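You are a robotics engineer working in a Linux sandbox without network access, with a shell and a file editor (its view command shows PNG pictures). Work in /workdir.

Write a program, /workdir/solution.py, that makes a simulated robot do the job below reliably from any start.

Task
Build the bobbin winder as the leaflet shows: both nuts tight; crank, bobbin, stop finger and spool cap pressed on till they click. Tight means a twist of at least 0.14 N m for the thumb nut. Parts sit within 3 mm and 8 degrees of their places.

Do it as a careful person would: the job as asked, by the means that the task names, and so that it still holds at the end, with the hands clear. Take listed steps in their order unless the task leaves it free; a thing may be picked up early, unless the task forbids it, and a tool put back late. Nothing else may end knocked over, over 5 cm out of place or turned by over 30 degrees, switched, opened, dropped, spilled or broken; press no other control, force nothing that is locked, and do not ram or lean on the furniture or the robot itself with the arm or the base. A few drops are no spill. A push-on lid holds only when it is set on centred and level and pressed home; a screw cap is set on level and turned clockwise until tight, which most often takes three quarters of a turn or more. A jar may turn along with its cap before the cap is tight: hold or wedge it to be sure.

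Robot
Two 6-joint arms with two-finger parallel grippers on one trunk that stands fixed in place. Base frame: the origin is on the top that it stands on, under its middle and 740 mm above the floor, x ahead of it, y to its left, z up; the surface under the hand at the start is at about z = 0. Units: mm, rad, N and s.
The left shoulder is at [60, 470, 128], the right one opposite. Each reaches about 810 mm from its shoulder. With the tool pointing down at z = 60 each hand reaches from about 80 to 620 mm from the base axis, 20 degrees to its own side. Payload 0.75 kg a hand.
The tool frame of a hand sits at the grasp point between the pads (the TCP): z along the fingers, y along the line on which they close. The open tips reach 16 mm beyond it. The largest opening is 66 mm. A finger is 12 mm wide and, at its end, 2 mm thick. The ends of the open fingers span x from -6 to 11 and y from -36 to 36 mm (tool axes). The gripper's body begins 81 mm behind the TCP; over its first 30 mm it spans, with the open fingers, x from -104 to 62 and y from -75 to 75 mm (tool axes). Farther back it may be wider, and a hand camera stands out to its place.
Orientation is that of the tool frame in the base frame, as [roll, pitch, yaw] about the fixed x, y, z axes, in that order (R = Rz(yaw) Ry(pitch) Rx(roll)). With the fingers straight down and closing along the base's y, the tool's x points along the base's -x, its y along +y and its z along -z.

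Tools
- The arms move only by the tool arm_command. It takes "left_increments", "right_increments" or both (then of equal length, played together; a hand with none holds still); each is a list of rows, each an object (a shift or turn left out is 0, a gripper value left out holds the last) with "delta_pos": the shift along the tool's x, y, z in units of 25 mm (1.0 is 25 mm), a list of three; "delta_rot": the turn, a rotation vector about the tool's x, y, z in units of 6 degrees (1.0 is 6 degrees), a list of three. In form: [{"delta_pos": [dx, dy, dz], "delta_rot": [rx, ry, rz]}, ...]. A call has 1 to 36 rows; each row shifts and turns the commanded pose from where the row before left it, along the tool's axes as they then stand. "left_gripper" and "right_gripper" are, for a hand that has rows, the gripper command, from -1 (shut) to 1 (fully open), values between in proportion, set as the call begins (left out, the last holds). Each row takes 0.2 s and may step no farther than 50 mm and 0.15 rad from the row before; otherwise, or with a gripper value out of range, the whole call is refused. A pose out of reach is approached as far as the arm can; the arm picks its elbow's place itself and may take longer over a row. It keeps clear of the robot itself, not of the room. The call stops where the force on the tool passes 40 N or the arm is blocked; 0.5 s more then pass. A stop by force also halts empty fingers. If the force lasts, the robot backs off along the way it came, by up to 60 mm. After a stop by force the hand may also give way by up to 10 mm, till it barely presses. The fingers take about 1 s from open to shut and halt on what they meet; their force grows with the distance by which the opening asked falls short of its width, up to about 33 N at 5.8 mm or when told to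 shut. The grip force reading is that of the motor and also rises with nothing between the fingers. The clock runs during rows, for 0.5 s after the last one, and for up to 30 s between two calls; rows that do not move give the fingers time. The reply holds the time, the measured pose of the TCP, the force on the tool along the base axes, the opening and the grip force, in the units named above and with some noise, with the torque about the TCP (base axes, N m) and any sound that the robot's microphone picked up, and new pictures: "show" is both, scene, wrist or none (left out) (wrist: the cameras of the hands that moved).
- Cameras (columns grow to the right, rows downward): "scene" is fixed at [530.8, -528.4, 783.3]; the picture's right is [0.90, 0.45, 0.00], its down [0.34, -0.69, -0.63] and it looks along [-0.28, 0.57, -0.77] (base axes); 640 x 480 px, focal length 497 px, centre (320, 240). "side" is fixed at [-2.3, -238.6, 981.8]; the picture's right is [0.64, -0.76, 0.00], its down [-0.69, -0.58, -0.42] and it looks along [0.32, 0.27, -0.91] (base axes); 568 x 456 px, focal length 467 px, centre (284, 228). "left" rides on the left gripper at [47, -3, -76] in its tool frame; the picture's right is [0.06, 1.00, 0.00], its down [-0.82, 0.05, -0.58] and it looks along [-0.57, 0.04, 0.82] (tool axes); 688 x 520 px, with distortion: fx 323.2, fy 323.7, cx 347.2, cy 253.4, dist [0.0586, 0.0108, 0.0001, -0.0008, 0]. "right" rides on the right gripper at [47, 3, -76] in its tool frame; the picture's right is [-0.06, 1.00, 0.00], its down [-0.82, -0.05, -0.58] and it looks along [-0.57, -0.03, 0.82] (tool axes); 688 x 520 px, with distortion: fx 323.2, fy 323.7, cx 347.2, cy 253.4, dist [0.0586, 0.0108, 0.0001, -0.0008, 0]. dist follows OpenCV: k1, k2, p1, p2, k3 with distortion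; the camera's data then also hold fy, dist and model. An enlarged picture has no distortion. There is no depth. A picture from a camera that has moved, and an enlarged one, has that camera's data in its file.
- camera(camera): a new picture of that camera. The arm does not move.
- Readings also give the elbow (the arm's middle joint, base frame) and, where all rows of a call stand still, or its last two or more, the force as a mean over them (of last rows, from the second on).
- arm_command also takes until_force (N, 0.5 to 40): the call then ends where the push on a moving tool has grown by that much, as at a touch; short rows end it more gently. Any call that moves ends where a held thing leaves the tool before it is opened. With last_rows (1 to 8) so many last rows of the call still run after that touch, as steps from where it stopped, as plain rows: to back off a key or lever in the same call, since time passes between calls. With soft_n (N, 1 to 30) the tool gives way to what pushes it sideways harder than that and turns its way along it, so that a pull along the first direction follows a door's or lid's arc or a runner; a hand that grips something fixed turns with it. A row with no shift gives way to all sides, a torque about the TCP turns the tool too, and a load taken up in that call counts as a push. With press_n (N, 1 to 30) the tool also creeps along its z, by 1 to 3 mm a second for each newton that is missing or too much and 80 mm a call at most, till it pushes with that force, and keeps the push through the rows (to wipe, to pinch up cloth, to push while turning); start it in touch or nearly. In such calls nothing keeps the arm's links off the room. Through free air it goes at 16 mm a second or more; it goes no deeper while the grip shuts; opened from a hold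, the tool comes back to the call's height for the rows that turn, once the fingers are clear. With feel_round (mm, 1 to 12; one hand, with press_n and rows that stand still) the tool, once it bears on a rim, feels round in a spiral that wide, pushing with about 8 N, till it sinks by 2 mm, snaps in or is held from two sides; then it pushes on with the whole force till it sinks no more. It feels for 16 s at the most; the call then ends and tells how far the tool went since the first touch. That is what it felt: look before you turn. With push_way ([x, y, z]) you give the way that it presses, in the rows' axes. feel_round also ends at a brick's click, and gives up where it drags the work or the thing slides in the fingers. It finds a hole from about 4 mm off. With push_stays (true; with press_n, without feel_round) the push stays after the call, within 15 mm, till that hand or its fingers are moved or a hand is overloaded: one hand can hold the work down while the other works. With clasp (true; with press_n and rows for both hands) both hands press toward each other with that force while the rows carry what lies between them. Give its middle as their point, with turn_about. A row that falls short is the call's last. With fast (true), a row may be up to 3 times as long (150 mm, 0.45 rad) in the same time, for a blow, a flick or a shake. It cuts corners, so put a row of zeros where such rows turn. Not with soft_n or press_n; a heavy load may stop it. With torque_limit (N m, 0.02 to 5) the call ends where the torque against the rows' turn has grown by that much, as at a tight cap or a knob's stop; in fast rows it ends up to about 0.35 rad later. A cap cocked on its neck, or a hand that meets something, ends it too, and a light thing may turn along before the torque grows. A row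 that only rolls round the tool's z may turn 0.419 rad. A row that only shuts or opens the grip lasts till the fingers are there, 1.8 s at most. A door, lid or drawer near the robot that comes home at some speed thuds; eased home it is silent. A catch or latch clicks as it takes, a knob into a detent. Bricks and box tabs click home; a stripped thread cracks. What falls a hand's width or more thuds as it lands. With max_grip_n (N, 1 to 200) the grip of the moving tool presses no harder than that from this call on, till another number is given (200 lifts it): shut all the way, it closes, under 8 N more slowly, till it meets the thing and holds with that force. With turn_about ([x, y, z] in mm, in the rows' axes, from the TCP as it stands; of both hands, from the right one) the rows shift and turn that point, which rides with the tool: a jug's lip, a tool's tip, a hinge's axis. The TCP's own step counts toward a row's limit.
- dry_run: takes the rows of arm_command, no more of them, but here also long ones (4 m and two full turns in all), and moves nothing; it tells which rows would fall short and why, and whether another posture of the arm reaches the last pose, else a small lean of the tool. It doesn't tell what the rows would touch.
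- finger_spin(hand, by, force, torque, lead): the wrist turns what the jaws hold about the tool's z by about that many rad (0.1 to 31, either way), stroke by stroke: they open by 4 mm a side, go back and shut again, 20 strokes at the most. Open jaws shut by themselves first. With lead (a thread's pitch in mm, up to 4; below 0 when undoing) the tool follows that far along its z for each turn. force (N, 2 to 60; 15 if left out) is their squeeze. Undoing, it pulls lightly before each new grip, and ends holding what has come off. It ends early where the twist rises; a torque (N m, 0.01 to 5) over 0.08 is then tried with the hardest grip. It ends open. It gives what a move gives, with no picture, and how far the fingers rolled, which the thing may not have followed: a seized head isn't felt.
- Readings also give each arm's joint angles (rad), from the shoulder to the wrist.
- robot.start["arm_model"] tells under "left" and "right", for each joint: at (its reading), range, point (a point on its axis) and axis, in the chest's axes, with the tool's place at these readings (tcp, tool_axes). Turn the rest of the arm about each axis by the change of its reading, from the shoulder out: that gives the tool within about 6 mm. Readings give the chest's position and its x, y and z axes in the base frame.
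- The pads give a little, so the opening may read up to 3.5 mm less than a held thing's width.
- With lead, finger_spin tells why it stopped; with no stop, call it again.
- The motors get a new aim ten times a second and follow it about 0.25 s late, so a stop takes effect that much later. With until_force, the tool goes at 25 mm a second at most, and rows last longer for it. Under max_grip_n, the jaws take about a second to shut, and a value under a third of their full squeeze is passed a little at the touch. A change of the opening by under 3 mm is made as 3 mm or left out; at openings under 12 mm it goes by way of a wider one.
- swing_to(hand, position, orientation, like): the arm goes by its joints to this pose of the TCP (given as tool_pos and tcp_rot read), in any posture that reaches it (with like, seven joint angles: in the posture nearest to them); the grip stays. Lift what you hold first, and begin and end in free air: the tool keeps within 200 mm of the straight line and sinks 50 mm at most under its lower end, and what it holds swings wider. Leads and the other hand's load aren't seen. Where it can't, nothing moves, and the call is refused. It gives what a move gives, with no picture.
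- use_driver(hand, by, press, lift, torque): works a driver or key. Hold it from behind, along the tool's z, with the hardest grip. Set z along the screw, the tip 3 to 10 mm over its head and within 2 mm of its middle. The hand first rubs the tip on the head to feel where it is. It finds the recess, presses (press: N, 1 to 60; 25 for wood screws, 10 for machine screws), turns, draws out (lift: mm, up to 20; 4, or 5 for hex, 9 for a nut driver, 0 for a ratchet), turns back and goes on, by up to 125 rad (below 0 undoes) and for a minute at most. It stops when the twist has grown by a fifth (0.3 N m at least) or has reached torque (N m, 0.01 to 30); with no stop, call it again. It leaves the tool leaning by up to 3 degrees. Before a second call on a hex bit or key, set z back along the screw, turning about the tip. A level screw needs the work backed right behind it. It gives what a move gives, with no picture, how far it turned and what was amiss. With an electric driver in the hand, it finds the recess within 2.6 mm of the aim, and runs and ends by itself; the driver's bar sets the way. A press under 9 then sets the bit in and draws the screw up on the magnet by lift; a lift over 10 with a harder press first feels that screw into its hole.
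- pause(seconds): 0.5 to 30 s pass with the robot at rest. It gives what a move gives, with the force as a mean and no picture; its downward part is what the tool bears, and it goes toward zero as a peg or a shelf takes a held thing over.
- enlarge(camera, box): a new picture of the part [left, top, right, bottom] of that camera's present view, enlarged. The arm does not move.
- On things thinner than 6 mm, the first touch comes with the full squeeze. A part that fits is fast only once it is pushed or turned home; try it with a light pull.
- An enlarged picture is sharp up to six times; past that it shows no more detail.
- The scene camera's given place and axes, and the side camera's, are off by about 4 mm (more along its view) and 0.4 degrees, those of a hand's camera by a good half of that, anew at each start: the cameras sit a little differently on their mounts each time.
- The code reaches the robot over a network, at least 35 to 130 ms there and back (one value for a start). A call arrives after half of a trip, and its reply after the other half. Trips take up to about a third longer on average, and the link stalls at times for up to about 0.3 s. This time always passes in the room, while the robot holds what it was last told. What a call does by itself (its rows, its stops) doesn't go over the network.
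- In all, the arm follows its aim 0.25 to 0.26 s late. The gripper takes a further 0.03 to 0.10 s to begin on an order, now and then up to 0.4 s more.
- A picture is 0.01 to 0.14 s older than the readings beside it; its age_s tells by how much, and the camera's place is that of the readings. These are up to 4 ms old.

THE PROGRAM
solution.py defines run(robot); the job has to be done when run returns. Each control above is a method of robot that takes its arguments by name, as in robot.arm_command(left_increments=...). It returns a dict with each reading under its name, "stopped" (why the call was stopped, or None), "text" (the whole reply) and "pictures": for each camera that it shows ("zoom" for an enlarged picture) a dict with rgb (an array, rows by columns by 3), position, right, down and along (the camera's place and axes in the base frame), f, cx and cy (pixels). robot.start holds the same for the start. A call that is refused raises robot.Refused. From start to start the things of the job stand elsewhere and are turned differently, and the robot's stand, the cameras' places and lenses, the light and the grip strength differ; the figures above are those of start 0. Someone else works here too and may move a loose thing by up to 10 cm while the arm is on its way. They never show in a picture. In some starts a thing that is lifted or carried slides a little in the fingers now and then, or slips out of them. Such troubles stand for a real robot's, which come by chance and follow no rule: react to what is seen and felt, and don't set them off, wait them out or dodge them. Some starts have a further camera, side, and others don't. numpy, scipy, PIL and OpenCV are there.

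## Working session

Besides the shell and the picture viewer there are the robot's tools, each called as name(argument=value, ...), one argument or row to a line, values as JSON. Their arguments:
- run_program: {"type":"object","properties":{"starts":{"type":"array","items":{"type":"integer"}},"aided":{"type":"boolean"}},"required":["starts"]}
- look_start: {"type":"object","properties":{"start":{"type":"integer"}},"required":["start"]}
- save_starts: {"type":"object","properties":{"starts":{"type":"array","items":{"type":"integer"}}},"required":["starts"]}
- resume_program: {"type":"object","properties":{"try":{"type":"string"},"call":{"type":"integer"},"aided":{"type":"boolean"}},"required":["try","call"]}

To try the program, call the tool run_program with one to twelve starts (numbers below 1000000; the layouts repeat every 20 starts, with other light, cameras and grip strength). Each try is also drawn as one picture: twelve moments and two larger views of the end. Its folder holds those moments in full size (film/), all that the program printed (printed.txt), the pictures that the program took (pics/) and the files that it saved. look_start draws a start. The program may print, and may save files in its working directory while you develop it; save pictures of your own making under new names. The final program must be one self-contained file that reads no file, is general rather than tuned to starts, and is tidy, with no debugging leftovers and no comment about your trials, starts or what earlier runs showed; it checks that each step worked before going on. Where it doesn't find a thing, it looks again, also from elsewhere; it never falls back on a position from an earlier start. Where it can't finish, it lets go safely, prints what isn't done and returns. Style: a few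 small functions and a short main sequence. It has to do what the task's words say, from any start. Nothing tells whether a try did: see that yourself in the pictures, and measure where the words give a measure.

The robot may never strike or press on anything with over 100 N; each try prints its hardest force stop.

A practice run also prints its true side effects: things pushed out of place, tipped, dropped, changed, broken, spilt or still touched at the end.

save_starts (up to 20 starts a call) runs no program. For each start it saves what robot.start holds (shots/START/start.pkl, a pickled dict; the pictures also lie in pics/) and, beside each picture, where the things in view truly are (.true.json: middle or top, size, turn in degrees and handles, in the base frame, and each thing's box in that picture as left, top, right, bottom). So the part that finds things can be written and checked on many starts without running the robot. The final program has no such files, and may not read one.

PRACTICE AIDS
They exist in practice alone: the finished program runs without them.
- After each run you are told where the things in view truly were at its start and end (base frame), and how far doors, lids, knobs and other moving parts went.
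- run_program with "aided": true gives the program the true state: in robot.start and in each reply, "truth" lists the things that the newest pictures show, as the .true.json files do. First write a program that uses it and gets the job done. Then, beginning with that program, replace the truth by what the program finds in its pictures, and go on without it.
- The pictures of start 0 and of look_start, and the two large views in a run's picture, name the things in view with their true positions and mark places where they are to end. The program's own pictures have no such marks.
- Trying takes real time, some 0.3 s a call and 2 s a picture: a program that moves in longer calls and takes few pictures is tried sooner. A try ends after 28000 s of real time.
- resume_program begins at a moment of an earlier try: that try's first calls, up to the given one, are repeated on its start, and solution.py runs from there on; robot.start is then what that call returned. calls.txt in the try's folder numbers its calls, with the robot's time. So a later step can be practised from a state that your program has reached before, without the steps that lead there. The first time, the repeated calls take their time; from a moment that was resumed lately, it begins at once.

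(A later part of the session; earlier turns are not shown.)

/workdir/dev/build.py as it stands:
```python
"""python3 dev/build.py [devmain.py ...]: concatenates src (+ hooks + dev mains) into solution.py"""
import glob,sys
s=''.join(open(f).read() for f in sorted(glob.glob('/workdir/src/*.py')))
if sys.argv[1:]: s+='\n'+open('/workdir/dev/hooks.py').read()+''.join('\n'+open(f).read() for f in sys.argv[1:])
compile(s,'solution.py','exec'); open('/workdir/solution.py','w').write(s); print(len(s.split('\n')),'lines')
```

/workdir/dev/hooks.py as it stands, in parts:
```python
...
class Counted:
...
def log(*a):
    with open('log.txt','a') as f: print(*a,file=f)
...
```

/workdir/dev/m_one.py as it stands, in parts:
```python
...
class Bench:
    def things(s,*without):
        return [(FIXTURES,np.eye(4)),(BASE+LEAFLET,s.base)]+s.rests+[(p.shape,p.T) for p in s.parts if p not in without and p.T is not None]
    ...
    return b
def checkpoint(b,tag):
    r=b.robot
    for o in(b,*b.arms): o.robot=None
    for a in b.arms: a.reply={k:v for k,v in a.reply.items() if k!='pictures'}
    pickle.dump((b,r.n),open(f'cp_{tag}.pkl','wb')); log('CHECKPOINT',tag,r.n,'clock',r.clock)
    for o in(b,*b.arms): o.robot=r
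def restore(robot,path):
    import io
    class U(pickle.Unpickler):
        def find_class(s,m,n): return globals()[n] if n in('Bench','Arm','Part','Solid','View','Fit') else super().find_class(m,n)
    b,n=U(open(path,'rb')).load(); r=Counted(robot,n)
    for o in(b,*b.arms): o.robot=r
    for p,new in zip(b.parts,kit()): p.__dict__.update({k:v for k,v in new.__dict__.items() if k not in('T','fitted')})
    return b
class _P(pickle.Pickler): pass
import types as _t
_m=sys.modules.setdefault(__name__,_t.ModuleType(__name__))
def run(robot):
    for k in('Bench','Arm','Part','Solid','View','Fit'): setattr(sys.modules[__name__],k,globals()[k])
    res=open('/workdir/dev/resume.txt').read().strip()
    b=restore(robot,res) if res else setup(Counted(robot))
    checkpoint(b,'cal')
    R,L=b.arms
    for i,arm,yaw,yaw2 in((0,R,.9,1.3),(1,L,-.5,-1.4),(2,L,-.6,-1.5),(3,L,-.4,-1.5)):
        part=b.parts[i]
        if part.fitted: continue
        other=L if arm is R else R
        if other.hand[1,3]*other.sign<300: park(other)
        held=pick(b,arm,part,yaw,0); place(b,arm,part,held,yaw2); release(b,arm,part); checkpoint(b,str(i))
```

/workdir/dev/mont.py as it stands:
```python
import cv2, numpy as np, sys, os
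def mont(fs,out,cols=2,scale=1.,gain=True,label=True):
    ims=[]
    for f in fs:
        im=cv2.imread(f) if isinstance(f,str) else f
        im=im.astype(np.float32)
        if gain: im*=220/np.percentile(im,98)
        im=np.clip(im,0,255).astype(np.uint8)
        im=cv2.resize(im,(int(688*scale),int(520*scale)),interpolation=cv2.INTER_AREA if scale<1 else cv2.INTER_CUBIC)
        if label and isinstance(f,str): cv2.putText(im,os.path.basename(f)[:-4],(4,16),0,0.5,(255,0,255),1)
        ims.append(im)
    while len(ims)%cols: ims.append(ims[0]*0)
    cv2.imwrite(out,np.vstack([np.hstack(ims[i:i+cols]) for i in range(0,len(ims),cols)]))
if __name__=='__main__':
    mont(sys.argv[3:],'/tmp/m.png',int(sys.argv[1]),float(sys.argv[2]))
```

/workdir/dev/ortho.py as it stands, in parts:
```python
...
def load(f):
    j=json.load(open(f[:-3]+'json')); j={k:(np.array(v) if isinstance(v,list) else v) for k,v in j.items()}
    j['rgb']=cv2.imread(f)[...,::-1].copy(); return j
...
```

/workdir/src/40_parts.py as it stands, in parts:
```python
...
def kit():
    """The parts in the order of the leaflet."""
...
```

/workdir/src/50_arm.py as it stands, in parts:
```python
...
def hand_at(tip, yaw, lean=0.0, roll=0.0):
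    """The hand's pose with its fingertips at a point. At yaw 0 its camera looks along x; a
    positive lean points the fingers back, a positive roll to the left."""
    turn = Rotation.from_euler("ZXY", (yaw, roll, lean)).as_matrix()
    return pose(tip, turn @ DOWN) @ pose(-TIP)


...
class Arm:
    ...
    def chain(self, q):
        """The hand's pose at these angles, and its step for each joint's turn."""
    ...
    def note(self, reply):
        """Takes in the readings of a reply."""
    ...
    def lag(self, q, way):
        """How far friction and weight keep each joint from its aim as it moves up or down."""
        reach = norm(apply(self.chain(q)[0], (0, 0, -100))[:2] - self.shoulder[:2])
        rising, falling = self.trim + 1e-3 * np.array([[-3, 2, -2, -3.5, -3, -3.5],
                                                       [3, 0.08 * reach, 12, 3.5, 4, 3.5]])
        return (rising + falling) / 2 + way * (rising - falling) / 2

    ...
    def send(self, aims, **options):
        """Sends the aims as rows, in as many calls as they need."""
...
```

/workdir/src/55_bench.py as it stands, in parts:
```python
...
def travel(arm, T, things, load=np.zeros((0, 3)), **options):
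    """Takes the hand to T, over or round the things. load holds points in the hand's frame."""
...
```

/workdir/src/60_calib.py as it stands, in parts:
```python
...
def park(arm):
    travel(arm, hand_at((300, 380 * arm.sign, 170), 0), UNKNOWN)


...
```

run_program(
  starts=[0],
  aided=true,
)

```text
start 0: the program crashed; ended at 0 s after 0 calls; force stops 0; side effects: none; picture: runs/015_start0/film.png
truly, at the start (base frame, mm): drive wheel middle [409.0, -213.0, 24.0], turned -56.0 degrees; idler hub middle [338.0, 364.0, 7.0], turned 83.0 degrees; rubber tyre middle [362.0, 229.0, 5.0], turned -157.0 degrees; spindle middle [430.0, 352.0, 23.0], turned 24.0 degrees; bridge plate middle [338.0, -53.0, 16.0], turned -100.0 degrees; spool pin middle [296.0, 150.0, 49.0], turned -89.0 degrees; felt pad middle [294.0, 254.0, 20.0], turned -89.0 degrees; thread spool middle [203.0, 394.0, 26.0], turned -97.0 degrees; thread guide middle [295.0, 202.0, 32.0], turned -89.0 degrees; thumb nut middle [481.0, -251.0, 7.0], turned 100.0 degrees; thumb nut middle [266.0, -340.0, 7.0], turned 145.0 degrees; crank middle [185.0, -277.0, 8.0], turned 6.0 degrees; bobbin middle [325.0, 68.0, 6.0], turned 76.0 degrees; stop finger middle [277.0, -193.0, 6.0], turned -72.0 degrees; spool cap middle [59.0, -181.0, 6.0], turned -130.0 degrees; pin rest middle [295.0, 202.0, 13.0], turned -89.0 degrees
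truly, at the end (base frame, mm): drive wheel middle [409.0, -213.0, 24.0], turned -56.0 degrees; idler hub middle [338.0, 364.0, 7.0], turned 83.0 degrees; rubber tyre middle [362.0, 229.0, 5.0], turned -157.0 degrees; spindle middle [430.0, 352.0, 23.0], turned 24.0 degrees; bridge plate middle [338.0, -53.0, 16.0], turned -100.0 degrees; spool pin middle [296.0, 150.0, 49.0], turned -89.0 degrees; felt pad middle [294.0, 254.0, 20.0], turned -89.0 degrees; thread spool middle [203.0, 394.0, 26.0], turned -97.0 degrees; thread guide middle [295.0, 202.0, 32.0], turned -89.0 degrees; thumb nut middle [481.0, -251.0, 7.0], turned 100.0 degrees; thumb nut middle [266.0, -340.0, 7.0], turned 145.0 degrees; crank middle [185.0, -277.0, 8.0], turned 6.0 degrees; bobbin middle [325.0, 68.0, 6.0], turned 76.0 degrees; stop finger middle [277.0, -193.0, 6.0], turned -72.0 degrees; spool cap middle [59.0, -181.0, 6.0], turned -130.0 degrees; pin rest middle [295.0, 202.0, 13.0], turned -89.0 degrees
Traceback (most recent call last):
  File "solution.py", line 921, in run
    for k in('Bench','Arm','Part','Solid','View','Fit'): setattr(sys.modules[__name__],k,globals()[k])
                                                                 ~~~~~~~~~~~^^^^^^^^^^
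KeyError: '<run_path>'
```

```bash
cd /workdir && python3 - <<'E'
p='dev/m_one.py'; s=open(p).read()
a=s.index('def checkpoint'); b=s.index('def run(robot)')
cp='''def checkpoint(b,tag):
    import types; m=sys.modules['devmod']=types.ModuleType('devmod')
    for k,v in list(globals().items()):
        if isinstance(v,type) and v.__module__ in(__name__,'devmod'): v.__module__='devmod'; setattr(m,k,v)
    r=b.robot
    for o in(b,*b.arms): o.robot=None
    for a in b.arms: a.reply={k:v for k,v in a.reply.items() if k!='pictures'}
    pickle.dump((b,r.n),open(f'cp_{tag}.pkl','wb')); log('CHECKPOINT',tag,r.n,'clock',r.clock)
    for o in(b,*b.arms): o.robot=r
def restore(robot,path):
    class U(pickle.Unpickler):
        def find_class(s,m,n): return globals()[n] if m=='devmod' else super().find_class(m,n)
    b,n=U(open(path,'rb')).load(); r=Counted(robot,n)
    for o in(b,*b.arms): o.robot=r
    for p,new in zip(b.parts,kit()): p.__dict__.update({k:v for k,v in new.__dict__.items() if k not in('T','fitted')})
    return b
'''
s=s[:a]+s[b:]
s=s.replace("    for k in('Bench','Arm','Part','Solid','View','Fit'): setattr(sys.modules[__name__],k,globals()[k])\n","")
open(p,'w').write(s); open('dev/hooks.py','a').write(cp)
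E
python3 dev/build.py dev/m_one.py
```

```text
930 lines
```

run_program(
  starts=[0],
  aided=true,
)

```text
start 0: the program ran to its end; ended at 264 s after 183 calls; force stops 0; side effects: none; picture: runs/016_start0/film.png
truly, at the start (base frame, mm): drive wheel middle [409.0, -213.0, 24.0], turned -56.0 degrees; idler hub middle [338.0, 364.0, 7.0], turned 83.0 degrees; rubber tyre middle [362.0, 229.0, 5.0], turned -157.0 degrees; spindle middle [430.0, 352.0, 23.0], turned 24.0 degrees; bridge plate middle [338.0, -53.0, 16.0], turned -100.0 degrees; spool pin middle [296.0, 150.0, 49.0], turned -89.0 degrees; felt pad middle [294.0, 254.0, 20.0], turned -89.0 degrees; thread spool middle [203.0, 394.0, 26.0], turned -97.0 degrees; thread guide middle [295.0, 202.0, 32.0], turned -89.0 degrees; thumb nut middle [481.0, -251.0, 7.0], turned 100.0 degrees; thumb nut middle [266.0, -340.0, 7.0], turned 145.0 degrees; crank middle [185.0, -277.0, 8.0], turned 6.0 degrees; bobbin middle [325.0, 68.0, 6.0], turned 76.0 degrees; stop finger middle [277.0, -193.0, 6.0], turned -72.0 degrees; spool cap middle [59.0, -181.0, 6.0], turned -130.0 degrees; pin rest middle [295.0, 202.0, 13.0], turned -89.0 degrees
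truly, at the end (base frame, mm): drive wheel middle [194.0, -84.0, 50.0], turned -55.0 degrees; idler hub middle [373.0, 302.0, 7.0], turned 83.0 degrees; rubber tyre middle [208.0, -25.0, 21.0], turned 151.0 degrees; spindle middle [206.0, 4.0, 41.0], turned -33.0 degrees; bridge plate middle [338.0, -53.0, 16.0], turned -100.0 degrees; spool pin middle [296.0, 150.0, 49.0], turned -89.0 degrees; felt pad middle [294.0, 254.0, 20.0], turned -89.0 degrees; thread spool middle [203.0, 394.0, 26.0], turned -97.0 degrees; thread guide middle [295.0, 202.0, 32.0], turned -89.0 degrees; thumb nut middle [481.0, -251.0, 7.0], turned 100.0 degrees; thumb nut middle [266.0, -340.0, 7.0], turned 145.0 degrees; crank middle [185.0, -277.0, 8.0], turned 6.0 degrees; bobbin middle [325.0, 68.0, 6.0], turned 76.0 degrees; stop finger middle [277.0, -193.0, 6.0], turned -72.0 degrees; spool cap middle [59.0, -181.0, 6.0], turned -130.0 degrees; winder base middle [220.0, -20.0, 29.0], turned -90.0 degrees
```

```bash
cd /workdir && cat runs/016*/log.txt | cut -c1-220
```

```text
CHECKPOINT cal 34 clock 75.5
drive wheel seen [ 10.16   5.51 -13.28  -3.02  -1.7   -0.  ] share 0.49
  at grasp [-0.81  0.12  1.53  0.12  0.16 -0.27] [2.7, 1.2, 17.5]
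    settle 0 miss [ 0.86 -0.16 -1.53  0.34] step [-1.41  0.    0.    0.   -4.61 -6.22] e 1.19
    settle 1 miss [-1.24  0.33 -1.86  0.53] step [ 2.29  0.    0.    0.    1.47 -5.22] e 1.05
    settle 2 miss [-1.17  0.03 -2.08  0.53] step [ 1.65  0.    0.    0.    1.78 -5.87] e 0.82
    settle 3 miss [-1.29 -0.17 -2.19  0.6 ] step [ 1.44  0.    0.    0.    2.63 -7.1 ] e 0.84
    settle 4 miss [-1.1  -0.77 -2.21  0.67] step [ 0.15  0.    0.    0.    3.54 -9.46] e 0.76
  width 12.9 32.9 [ 1.49  1.4   2.56 -0.03 -0.69 -0.55]
  in hand 49 [-2.5   0.58  2.16 -2.25  0.51 -0.  ] tilt 2.06 share 0.63 sd [0.01 0.01 0.04 0.03 0.03 0.  ] pinch [ 2.09 -0.49 15.86]
  lifted width 12.9
  in hand 53 [-0.1  -0.08  2.49  0.31  0.96 -0.  ] tilt 1.28 share 0.62 sd [0.01 0.02 0.04 0.04 0.03 0.  ] pinch [ 1.53 -0.43 18.38]
  base 54 [-0.62  0.48 -0.98  0.39 -0.06 -0.06] share 0.79 sd [0.02 0.02 0.06 0.03 0.04 0.02]
  in hand 57 [-0.    0.02  0.13 -0.02 -0.01  0.  ] tilt 0.52 share 0.62 sd [0.01 0.01 0.04 0.03 0.03 0.  ] pinch [ 1.54 -0.42 18.51]
  base 58 [ 0.41  0.35  0.62 -0.1   0.08  0.2 ] share 0.81 sd [0.01 0.01 0.05 0.02 0.03 0.01]
    settle 0 miss [-0.13  1.69 -3.15 -0.1 ] step [ 1.65  0.    0.    0.   -9.13  3.02] e 2.34
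    settle 1 miss [ 1.01 -0.74 -3.41 -0.18] step [-2.77  0.    0.    0.   -1.49 -0.22] e 1.26
    settle 2 miss [-0.12  1.   -3.44  0.2 ] step [ 1.08  0.    0.    0.   -6.67 -1.77] e 1.70
    settle 3 miss [-1.66 -1.26 -3.78  0.18] step [2.58 0.   0.   0.   3.99 0.05] e 1.49
    settle 4 miss [-0.05 -1.12 -4.12  0.06] step [-0.76  0.    0.    0.    0.9  -1.63] e 0.40
    settle 5 miss [-1.05 -1.46 -4.05  0.2 ] step [ 1.16  0.    0.    0.    3.69 -1.68] e 1.03
    settle 6 miss [-0.34  0.16 -4.26  0.31] step [ 0.88  0.    0.    0.   -3.8  -3.51] e 1.01
    settle 7 miss [-0.84 -0.23 -4.49  0.38] step [ 1.66  0.    0.    0.   -1.77 -3.8 ] e 0.84
    settle 8 miss [-1.25 -0.5  -4.63  0.24] step [ 2.34  0.    0.    0.   -0.22 -1.05] e 1.01
    settle 9 miss [-1.45 -1.99 -4.73  0.23] step [ 1.63  0.    0.    0.    5.78 -1.72] e 1.57
    settle 10 miss [-0.3  -0.81 -4.85  0.25] step [ 0.06  0.    0.    0.   -0.52 -3.57] e 0.13
   hover 68 [ 0.3   0.81 20.85  0.07 -1.69 -0.21] lead 16.0 F [-1.6 -3.8 -3.5] w 12.6
   engage 69 [-0.18 -1.72  8.77 -1.43 -1.32 -0.19] lead 16.0 F [-1.2 -4.3  0. ] w 12.6
   down 70 [ 0.09  1.81 -0.26  0.13 -0.1   0.24] lead 16.0 F [ 1.3  2.2 15.5] w 12.2
   call 71 arm_command | clock: 122.6 / right joints allow a turn about the tool's z of: [3.142, -2.967] / stopped in row 1 (right hand): the held thing left the tool; the commanded pose is now the measured one
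  in hand 72 [ 8.69  0.62  0.59 -0.42  1.72  0.  ] tilt 0.91 share 0.72 sd [0.01 0.01 0.03 0.04 0.03 0.  ] pinch [ 9.42  0.01 19.15]
  truth [193.0, -83.0, 50.0] [13.0, 88.0] 30 -56.0
CHECKPOINT 0 76 clock 127.4
idler hub seen [ 5.44  2.97 -0.71 -0.01 -0.01  0.  ] share 0.00
  at grasp [ 0.56  0.17  0.67 -0.09 -0.02  0.13] [1.7, 0.8, 3.7]
    settle 0 miss [-0.56 -0.14 -0.67 -0.16] step [ 1.06  0.    0.    0.    0.95 -1.29] e 0.38
  width 0.0 25.7 [ 0.79 -0.55  0.49  0.07 -0.12  0.31]
  in hand 88 [-10.72   0.11  -4.59   0.    -8.34   0.  ] tilt 8.35 share 0.57 sd [0.89 0.5  1.77 1.4  2.11 0.  ] pinch [-5.74  0.12  7.19]
  lifted width 0.0
  in hand 92 [ 0.82  0.39  2.14  0.1   0.7  -0.  ] tilt 0.87 share 0.31 sd [0.13 0.14 0.26 0.84 0.92 0.13] pinch [-5.04  0.52  9.32]
  base 93 [-0.79 -0.36 -0.8  -0.17 -0.23 -0.01] share 0.61 sd [0.01 0.01 0.03 0.03 0.03 0.02]
  in hand 96 [-1.76 -0.98  2.83  0.05 -5.02  0.  ] tilt 5.20 share 0.43 sd [0.16 0.2  0.3  0.85 0.91 0.12] pinch [-6.02 -0.46 12.28]
  base 97 [-0.04 -0.13  0.23  0.01 -0.12 -0.14] share 0.70 sd [0.01 0.01 0.03 0.02 0.02 0.02]
    settle 0 miss [ 0.74  2.45 -0.17 -0.1 ] step [-2.77  0.    0.    0.    9.42 -4.47] e 2.51
    settle 1 miss [-1.56  2.46 -3.57 -0.49] step [ 1.48  0.    0.    0.    9.96 -5.83] e 2.34
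    settle 2 miss [ 0.2   0.99 -4.32 -0.63] step [ -1.08   0.     0.     0.     0.86 -10.13] e 0.52
    settle 3 miss [-2.03  1.23 -4.39 -1.16] step [  2.9    0.     0.     0.     4.72 -13.82] e 1.91
    settle 4 miss [ 0.63  1.39 -6.76 -1.15] step [ -2.23   0.     0.     0.     0.38 -18.85] e 1.00
    settle 5 miss [-0.04  1.08 -6.75 -1.31] step [ -0.84   0.     0.     0.    -0.1  -19.78] e 0.27
   hover 102 [ 0.04 -1.08 31.75 -4.83 -0.12  1.08] lead 25.0 F [-1.1  6.6 -2. ] w 0.0
   engage 103 [-0.67  0.15 20.04 -3.58  0.38  1.14] lead 25.0 F [-2.3  5.8  0.8] w 0.0
   down 104 [-0.24  0.46 15.13 -0.76 -0.33 -0.12] lead 25.0 F [-6.7 24.2 16. ] w 0.0
  in hand 106 [-2.29  0.4  -2.94  0.01 -2.04 -0.  ] tilt 2.65 share 0.61 sd [0.53 0.82 1.57 2.05 1.01 0.21] pinch [-8.   -0.05  9.41]
  truth [373.0, 302.0, 7.0] [0.0, 14.0] 0 83.0
CHECKPOINT 1 110 clock 170.6
rubber tyre seen [ 1.08  1.89  0.16 -0.18 -0.67  0.  ] share 0.71
  at grasp [ 0.16  0.12  1.55 -0.1  -0.02  0.07] [1.9, -0.8, 4.5]
    settle 0 miss [-0.17 -0.08 -1.55 -0.09] step [ 0.45  0.    0.    0.   -1.93 -0.82] e 0.45
  width 31.1 3.9 [-0.53  0.21  1.05 -0.08  0.02  0.18]
  in hand 121 [-0.33 -0.01  0.47  0.2   0.12 -0.  ] tilt 0.53 share 0.74 sd [0.02 0.01 0.05 0.11 0.1  0.  ] pinch [ 1.8   0.02 12.72]
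  lifted width 31.1
  in hand 125 [ 0.01 -0.01 -0.01 -0.03  0.08 -0.  ] tilt 0.43 share 0.75 sd [0.01 0.02 0.05 0.09 0.11 0.  ] pinch [ 1.81  0.01 12.71]
  base 126 [-1.08 -5.34 -2.36 -0.19  0.46  3.13] share 0.19 sd [0.02 0.01 0.05 0.04 0.04 0.02]
  in hand 129 [-0.02  0.01  0.04 -0.01 -0.03 -0.  ] tilt 0.91 share 0.81 sd [0.01 0.02 0.04 0.09 0.11 0.  ] pinch [ 1.79  0.02 12.75]
  base 130 [ 1.8   2.67  1.75 -0.07 -0.53 -0.54] share 0.27 sd [0.01 0.01 0.03 0.02 0.04 0.02]
    settle 0 miss [-1.24  2.97 -5.55 -0.38] step [ 0.69  0.    0.    0.   10.13 -4.88] e 2.25
    settle 1 miss [-0.31  1.18 -5.98 -0.41] step [-0.07  0.    0.    0.    0.77 -5.93] e 0.17
   hover 131 [ 0.31 -1.18 17.88 -0.2  -0.51  0.34] lead 11.899999999999999 F [-0.7  1.9 -1.6] w 31.1
   engage 132 [-0.11  0.36  6.65  0.97 -0.19  0.45] lead 11.899999999999999 F [-0.1  0.4  2.8] w 31.1
   down 133 [ 0.33 -0.7  -1.03 -0.18  0.17 -0.07] lead 11.899999999999999 F [  4.  -13.2  -1.4] w 31.1
  in hand 135 [ 0.05  0.01 -0.03 -0.05  0.14 -0.  ] tilt 0.18 share 0.82 sd [0.01 0.02 0.04 0.09 0.1  0.  ] pinch [ 1.83  0.03 12.72]
  truth [208.0, -25.0, 21.0] [16.0, 25.0] 0 151.0
CHECKPOINT 2 139 clock 206.9
spindle seen [ 0.85  3.49 -1.68 -0.03 -0.   -0.  ] share 0.72
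  at grasp [ 0.45  0.71 -0.27  0.07 -0.1   0.2 ] [1.0, -0.5, 4.1]
    settle 0 miss [-0.47 -0.72  0.27 -0.25] step [ 2.13  0.    0.    0.    1.48 -1.45] e 0.88
    settle 1 miss [ 0.21  0.99  0.17 -0.25] step [-2.54  0.    0.    0.    0.68 -6.11] e 1.01
    settle 2 miss [-0.44  0.17  0.16 -0.6 ] step [-0.02  0.    0.    0.    2.39 -8.6 ] e 0.51
  width 6.7 32.8 [ 0.38 -0.1  -0.05  0.2  -0.25  0.61]
  in hand 152 [-6.2   0.72  1.75 -1.09 -6.25 -0.  ] tilt 6.36 share 0.62 sd [0.14 0.05 0.28 0.08 0.13 0.  ] pinch [-0.68  0.3  13.01]
  lifted width 6.7
  in hand 156 [ 0.84 -0.05 -2.62  2.11 -4.76 -0.  ] tilt 5.19 share 0.68 sd [0.02 0.12 0.35 0.14 0.05 0.01] pinch [ 1.97  1.05 10.67]
  base 157 [-0.8  -0.46 -0.62 -0.3  -0.21 -0.1 ] share 0.61 sd [0.01 0.01 0.03 0.02 0.02 0.01]
  in hand 160 [ 2.17  0.28 -5.97 -0.5  -3.02 -0.  ] tilt 3.46 share 0.72 sd [0.03 0.06 0.28 0.11 0.05 0.01] pinch [5.27 1.14 4.94]
  base 161 [ 0.15 -0.2   0.18  0.01 -0.04 -0.05] share 0.60 sd [0.01 0.01 0.02 0.02 0.02 0.01]
    settle 0 miss [  0.41  -0.36 -12.38   0.32] step [ -0.61   0.     0.     0.   -11.35   4.76] e 2.53
    settle 1 miss [ -0.91   2.18 -11.34   0.13] step [0.56 0.   0.   0.   1.65 2.38] e 0.45
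    settle 2 miss [  0.13   1.62 -10.21   0.  ] step [-1.17  0.    0.    0.   -1.3  -1.12] e 0.63
    settle 3 miss [ -0.17   0.88 -10.55  -0.16] step [-0.17  0.    0.    0.   -4.18 -2.38] e 0.94
    settle 4 miss [  0.15   3.1  -10.14  -0.33] step [-2.08  0.    0.    0.    4.93 -7.06] e 1.51
    settle 5 miss [  1.29   0.36 -11.2   -0.59] step [ -2.75   0.     0.     0.    -8.69 -11.01] e 2.34
    settle 6 miss [ -0.47   0.78 -11.41  -0.97] step [  0.45   0.     0.     0.    -4.76 -13.48] e 1.10
    settle 7 miss [  0.02   2.1  -11.14  -0.99] step [ -1.27   0.     0.     0.     0.3  -15.68] e 0.62
    settle 8 miss [  0.28   3.12 -11.18  -1.07] step [ -2.38   0.     0.     0.     4.21 -18.  ] e 1.50
    settle 9 miss [ -0.77   3.6  -10.91  -1.12] step [ -0.64   0.     0.     0.     7.75 -17.  ] e 1.75
    settle 10 miss [  0.56   2.12 -11.93  -1.29] step [ -2.36   0.     0.     0.    -0.84 -21.07] e 1.17
    settle 11 miss [ -0.06   2.17 -11.76  -1.56] step [ -1.21   0.     0.     0.     0.3  -23.87] e 0.59
    settle 12 miss [  0.27   2.87 -12.02  -1.56] step [ -2.27   0.     0.     0.     2.65 -24.88] e 1.25
    settle 13 miss [  0.48   1.91 -12.13  -1.64] step [ -2.11   0.     0.     0.    -1.74 -25.94] e 1.10
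   hover 175 [ 0.38 -2.98 25.87 -4.89  2.28  1.44] lead 14.0 F [-0.3 -2.4 -0.2] w 6.7
   engage 176 [ 0.41 -0.81  8.9  -3.32  2.79  1.65] lead 14.0 F [-0.7  6.4  2.2] w 6.7
   down 177 [ 0.59 -0.44  6.82 -0.71 -0.08 -0.03] lead 14.0 F [-4.4 14.6  9.4] w 6.7
  in hand 179 [ 0.51 -0.84 -3.96  1.14 -4.24  0.  ] tilt 5.38 share 0.77 sd [0.02 0.06 0.27 0.09 0.05 0.01] pinch [7.34 0.72 1.44]
  truth [206.0, 4.0, 41.0] [18.0, 63.0] 0 -33.0
CHECKPOINT 3 183 clock 264.0
```

```bash
cd /workdir && ls runs/016*/ && python3 dev/mont.py 4 0.7 runs/016*/*.jpg
```

```text
039_seen.jpg
049_held.jpg
053_held.jpg
054_base.jpg
057_held.jpg
058_base.jpg
072_held.jpg
082_seen.jpg
088_held.jpg
092_held.jpg
093_base.jpg
096_held.jpg
097_base.jpg
106_held.jpg
115_seen.jpg
121_held.jpg
125_held.jpg
126_base.jpg
129_held.jpg
130_base.jpg
135_held.jpg
144_seen.jpg
152_held.jpg
156_held.jpg
157_base.jpg
160_held.jpg
161_base.jpg
179_held.jpg
calls.txt
cp_0.pkl
cp_1.pkl
cp_2.pkl
cp_3.pkl
cp_cal.pkl
film
film.png
log.txt
pics
printed.txt
solution.py
```

View /tmp/m.png

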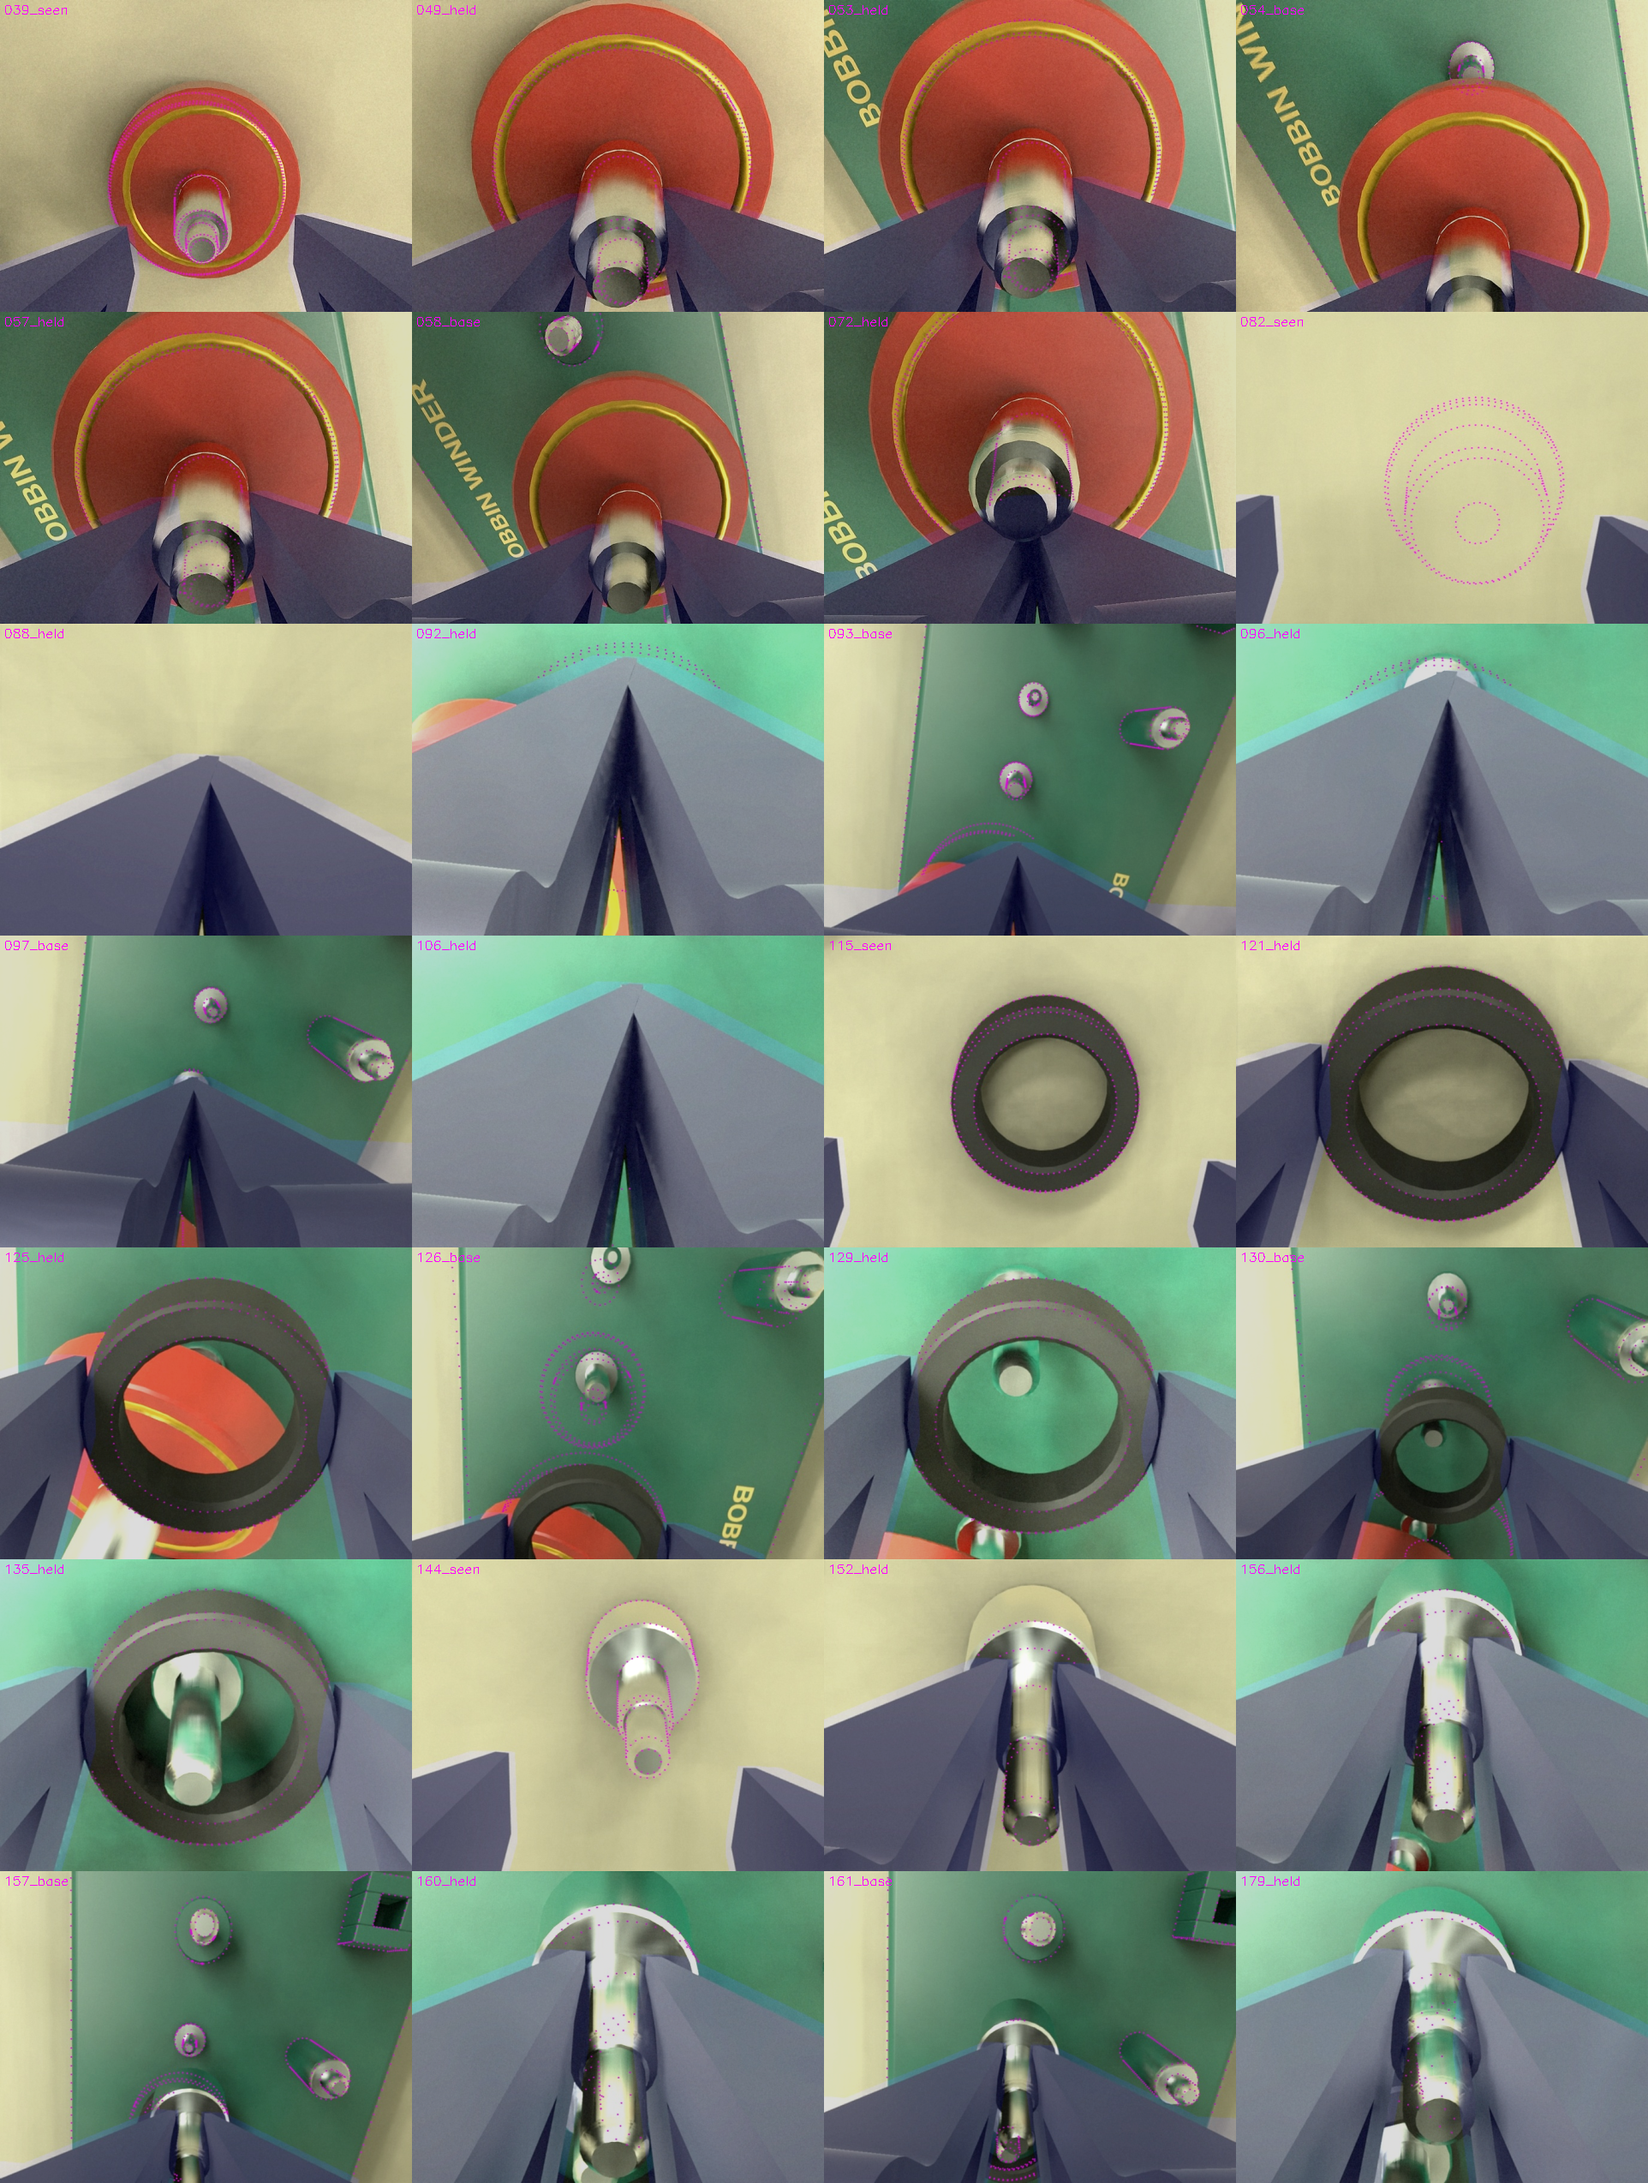

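```bash
cd /workdir && cat > dev/m_j.py <<'E'
def run(robot):
    b=restore(robot,'/workdir/runs/016_start0/cp_cal.pkl'); rng=np.random.default_rng(0); out=[]
    for arm in b.arms[::-1]:
        log(arm.side,'trim',arm.trim*1000)
        T=hand_at((206,-20,90),-1.5*arm.sign)
        travel(arm,T,b.things())
        def raw(aims,tag):
            arm.send(aims); log(tag,'read-aim',(arm.read-arm.aim)*1000,'read',(arm.read-q0)*1000); out.append((arm.side,tag,aims,arm.read))
        q0=arm.read; log('trim',arm.trim*1000,'lag',arm.lag(arm.q,1)*1000,arm.lag(arm.q,-1)*1000)
        a0=arm.aim
        for s in(1,-1,1,-1): raw([a0+s*.05*k/5 for k in range(6)]+[a0+s*.05],'big%+d'%s)
        T=arm.chain(arm.aim)[0]
        arm.note(b.robot.swing_to(hand=arm.side, position=T[:3, 3].tolist(), like=np.insert(arm.aim, 2, 0).tolist(), orientation=Rotation.from_matrix(T[:3, :3]).as_euler("xyz").tolist()))
        for s in(1,-1,1,-1): raw([a0+s*.05*k/5 for k in range(6)]+[a0+s*.05],'synced%+d'%s)
        a=arm.aim
        for k in range(16): a=a+np.array([1,0,0,1,1,1])*.002; raw([a],'creep+')
        for k in range(16): a=a-np.array([1,0,0,1,1,1])*.002; raw([a],'creep-')
        park(arm)
E
python3 dev/build.py dev/m_one.py dev/m_j.py; sed -n 30,38p runs/016*/calls.txt | cut -c1-200
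```

```text
949 lines
30 66.2 s arm_command
31 67.0 s arm_command
32 69.9 s arm_command
33 70.6 s arm_command
34 75.5 s arm_command
35 76.2 s arm_command
36 77.4 s arm_command
37 80.5 s arm_command
38 81.4 s arm_command
```

resume_program(
  try="016_start0",
  call=34,
  aided=true,
)

```text
start 0: the program ran to its end; ended at 177 s after 86 calls; force stops 0; side effects: none; picture: runs/017_start0/film.png
truly, at the start (base frame, mm): drive wheel middle [409.0, -213.0, 24.0], turned -56.0 degrees; idler hub middle [338.0, 364.0, 7.0], turned 83.0 degrees; rubber tyre middle [362.0, 229.0, 5.0], turned -157.0 degrees; spindle middle [430.0, 352.0, 23.0], turned 24.0 degrees; bridge plate middle [338.0, -53.0, 16.0], turned -100.0 degrees; spool pin middle [296.0, 150.0, 49.0], turned -89.0 degrees; felt pad middle [294.0, 254.0, 20.0], turned -89.0 degrees; thread spool middle [203.0, 394.0, 26.0], turned -97.0 degrees; thread guide middle [295.0, 202.0, 32.0], turned -89.0 degrees; thumb nut middle [481.0, -251.0, 7.0], turned 100.0 degrees; thumb nut middle [266.0, -340.0, 7.0], turned 145.0 degrees; crank middle [185.0, -277.0, 8.0], turned 6.0 degrees; bobbin middle [325.0, 68.0, 6.0], turned 76.0 degrees; stop finger middle [277.0, -193.0, 6.0], turned -72.0 degrees; spool cap middle [59.0, -181.0, 6.0], turned -130.0 degrees; pin rest middle [295.0, 202.0, 13.0], turned -89.0 degrees
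truly, at the end (base frame, mm): drive wheel middle [409.0, -213.0, 24.0], turned -56.0 degrees; idler hub middle [338.0, 364.0, 7.0], turned 83.0 degrees; rubber tyre middle [362.0, 229.0, 5.0], turned -157.0 degrees; spindle middle [430.0, 352.0, 23.0], turned 24.0 degrees; bridge plate middle [338.0, -53.0, 16.0], turned -100.0 degrees; spool pin middle [296.0, 150.0, 49.0], turned -89.0 degrees; felt pad middle [294.0, 254.0, 20.0], turned -89.0 degrees; thread spool middle [203.0, 394.0, 26.0], turned -97.0 degrees; thread guide middle [295.0, 202.0, 32.0], turned -89.0 degrees; thumb nut middle [481.0, -251.0, 7.0], turned 100.0 degrees; thumb nut middle [266.0, -340.0, 7.0], turned 145.0 degrees; crank middle [185.0, -277.0, 8.0], turned 6.0 degrees; bobbin middle [325.0, 68.0, 6.0], turned 76.0 degrees; stop finger middle [277.0, -193.0, 6.0], turned -72.0 degrees; spool cap middle [59.0, -181.0, 6.0], turned -130.0 degrees; pin rest middle [295.0, 202.0, 13.0], turned -89.0 degrees
```

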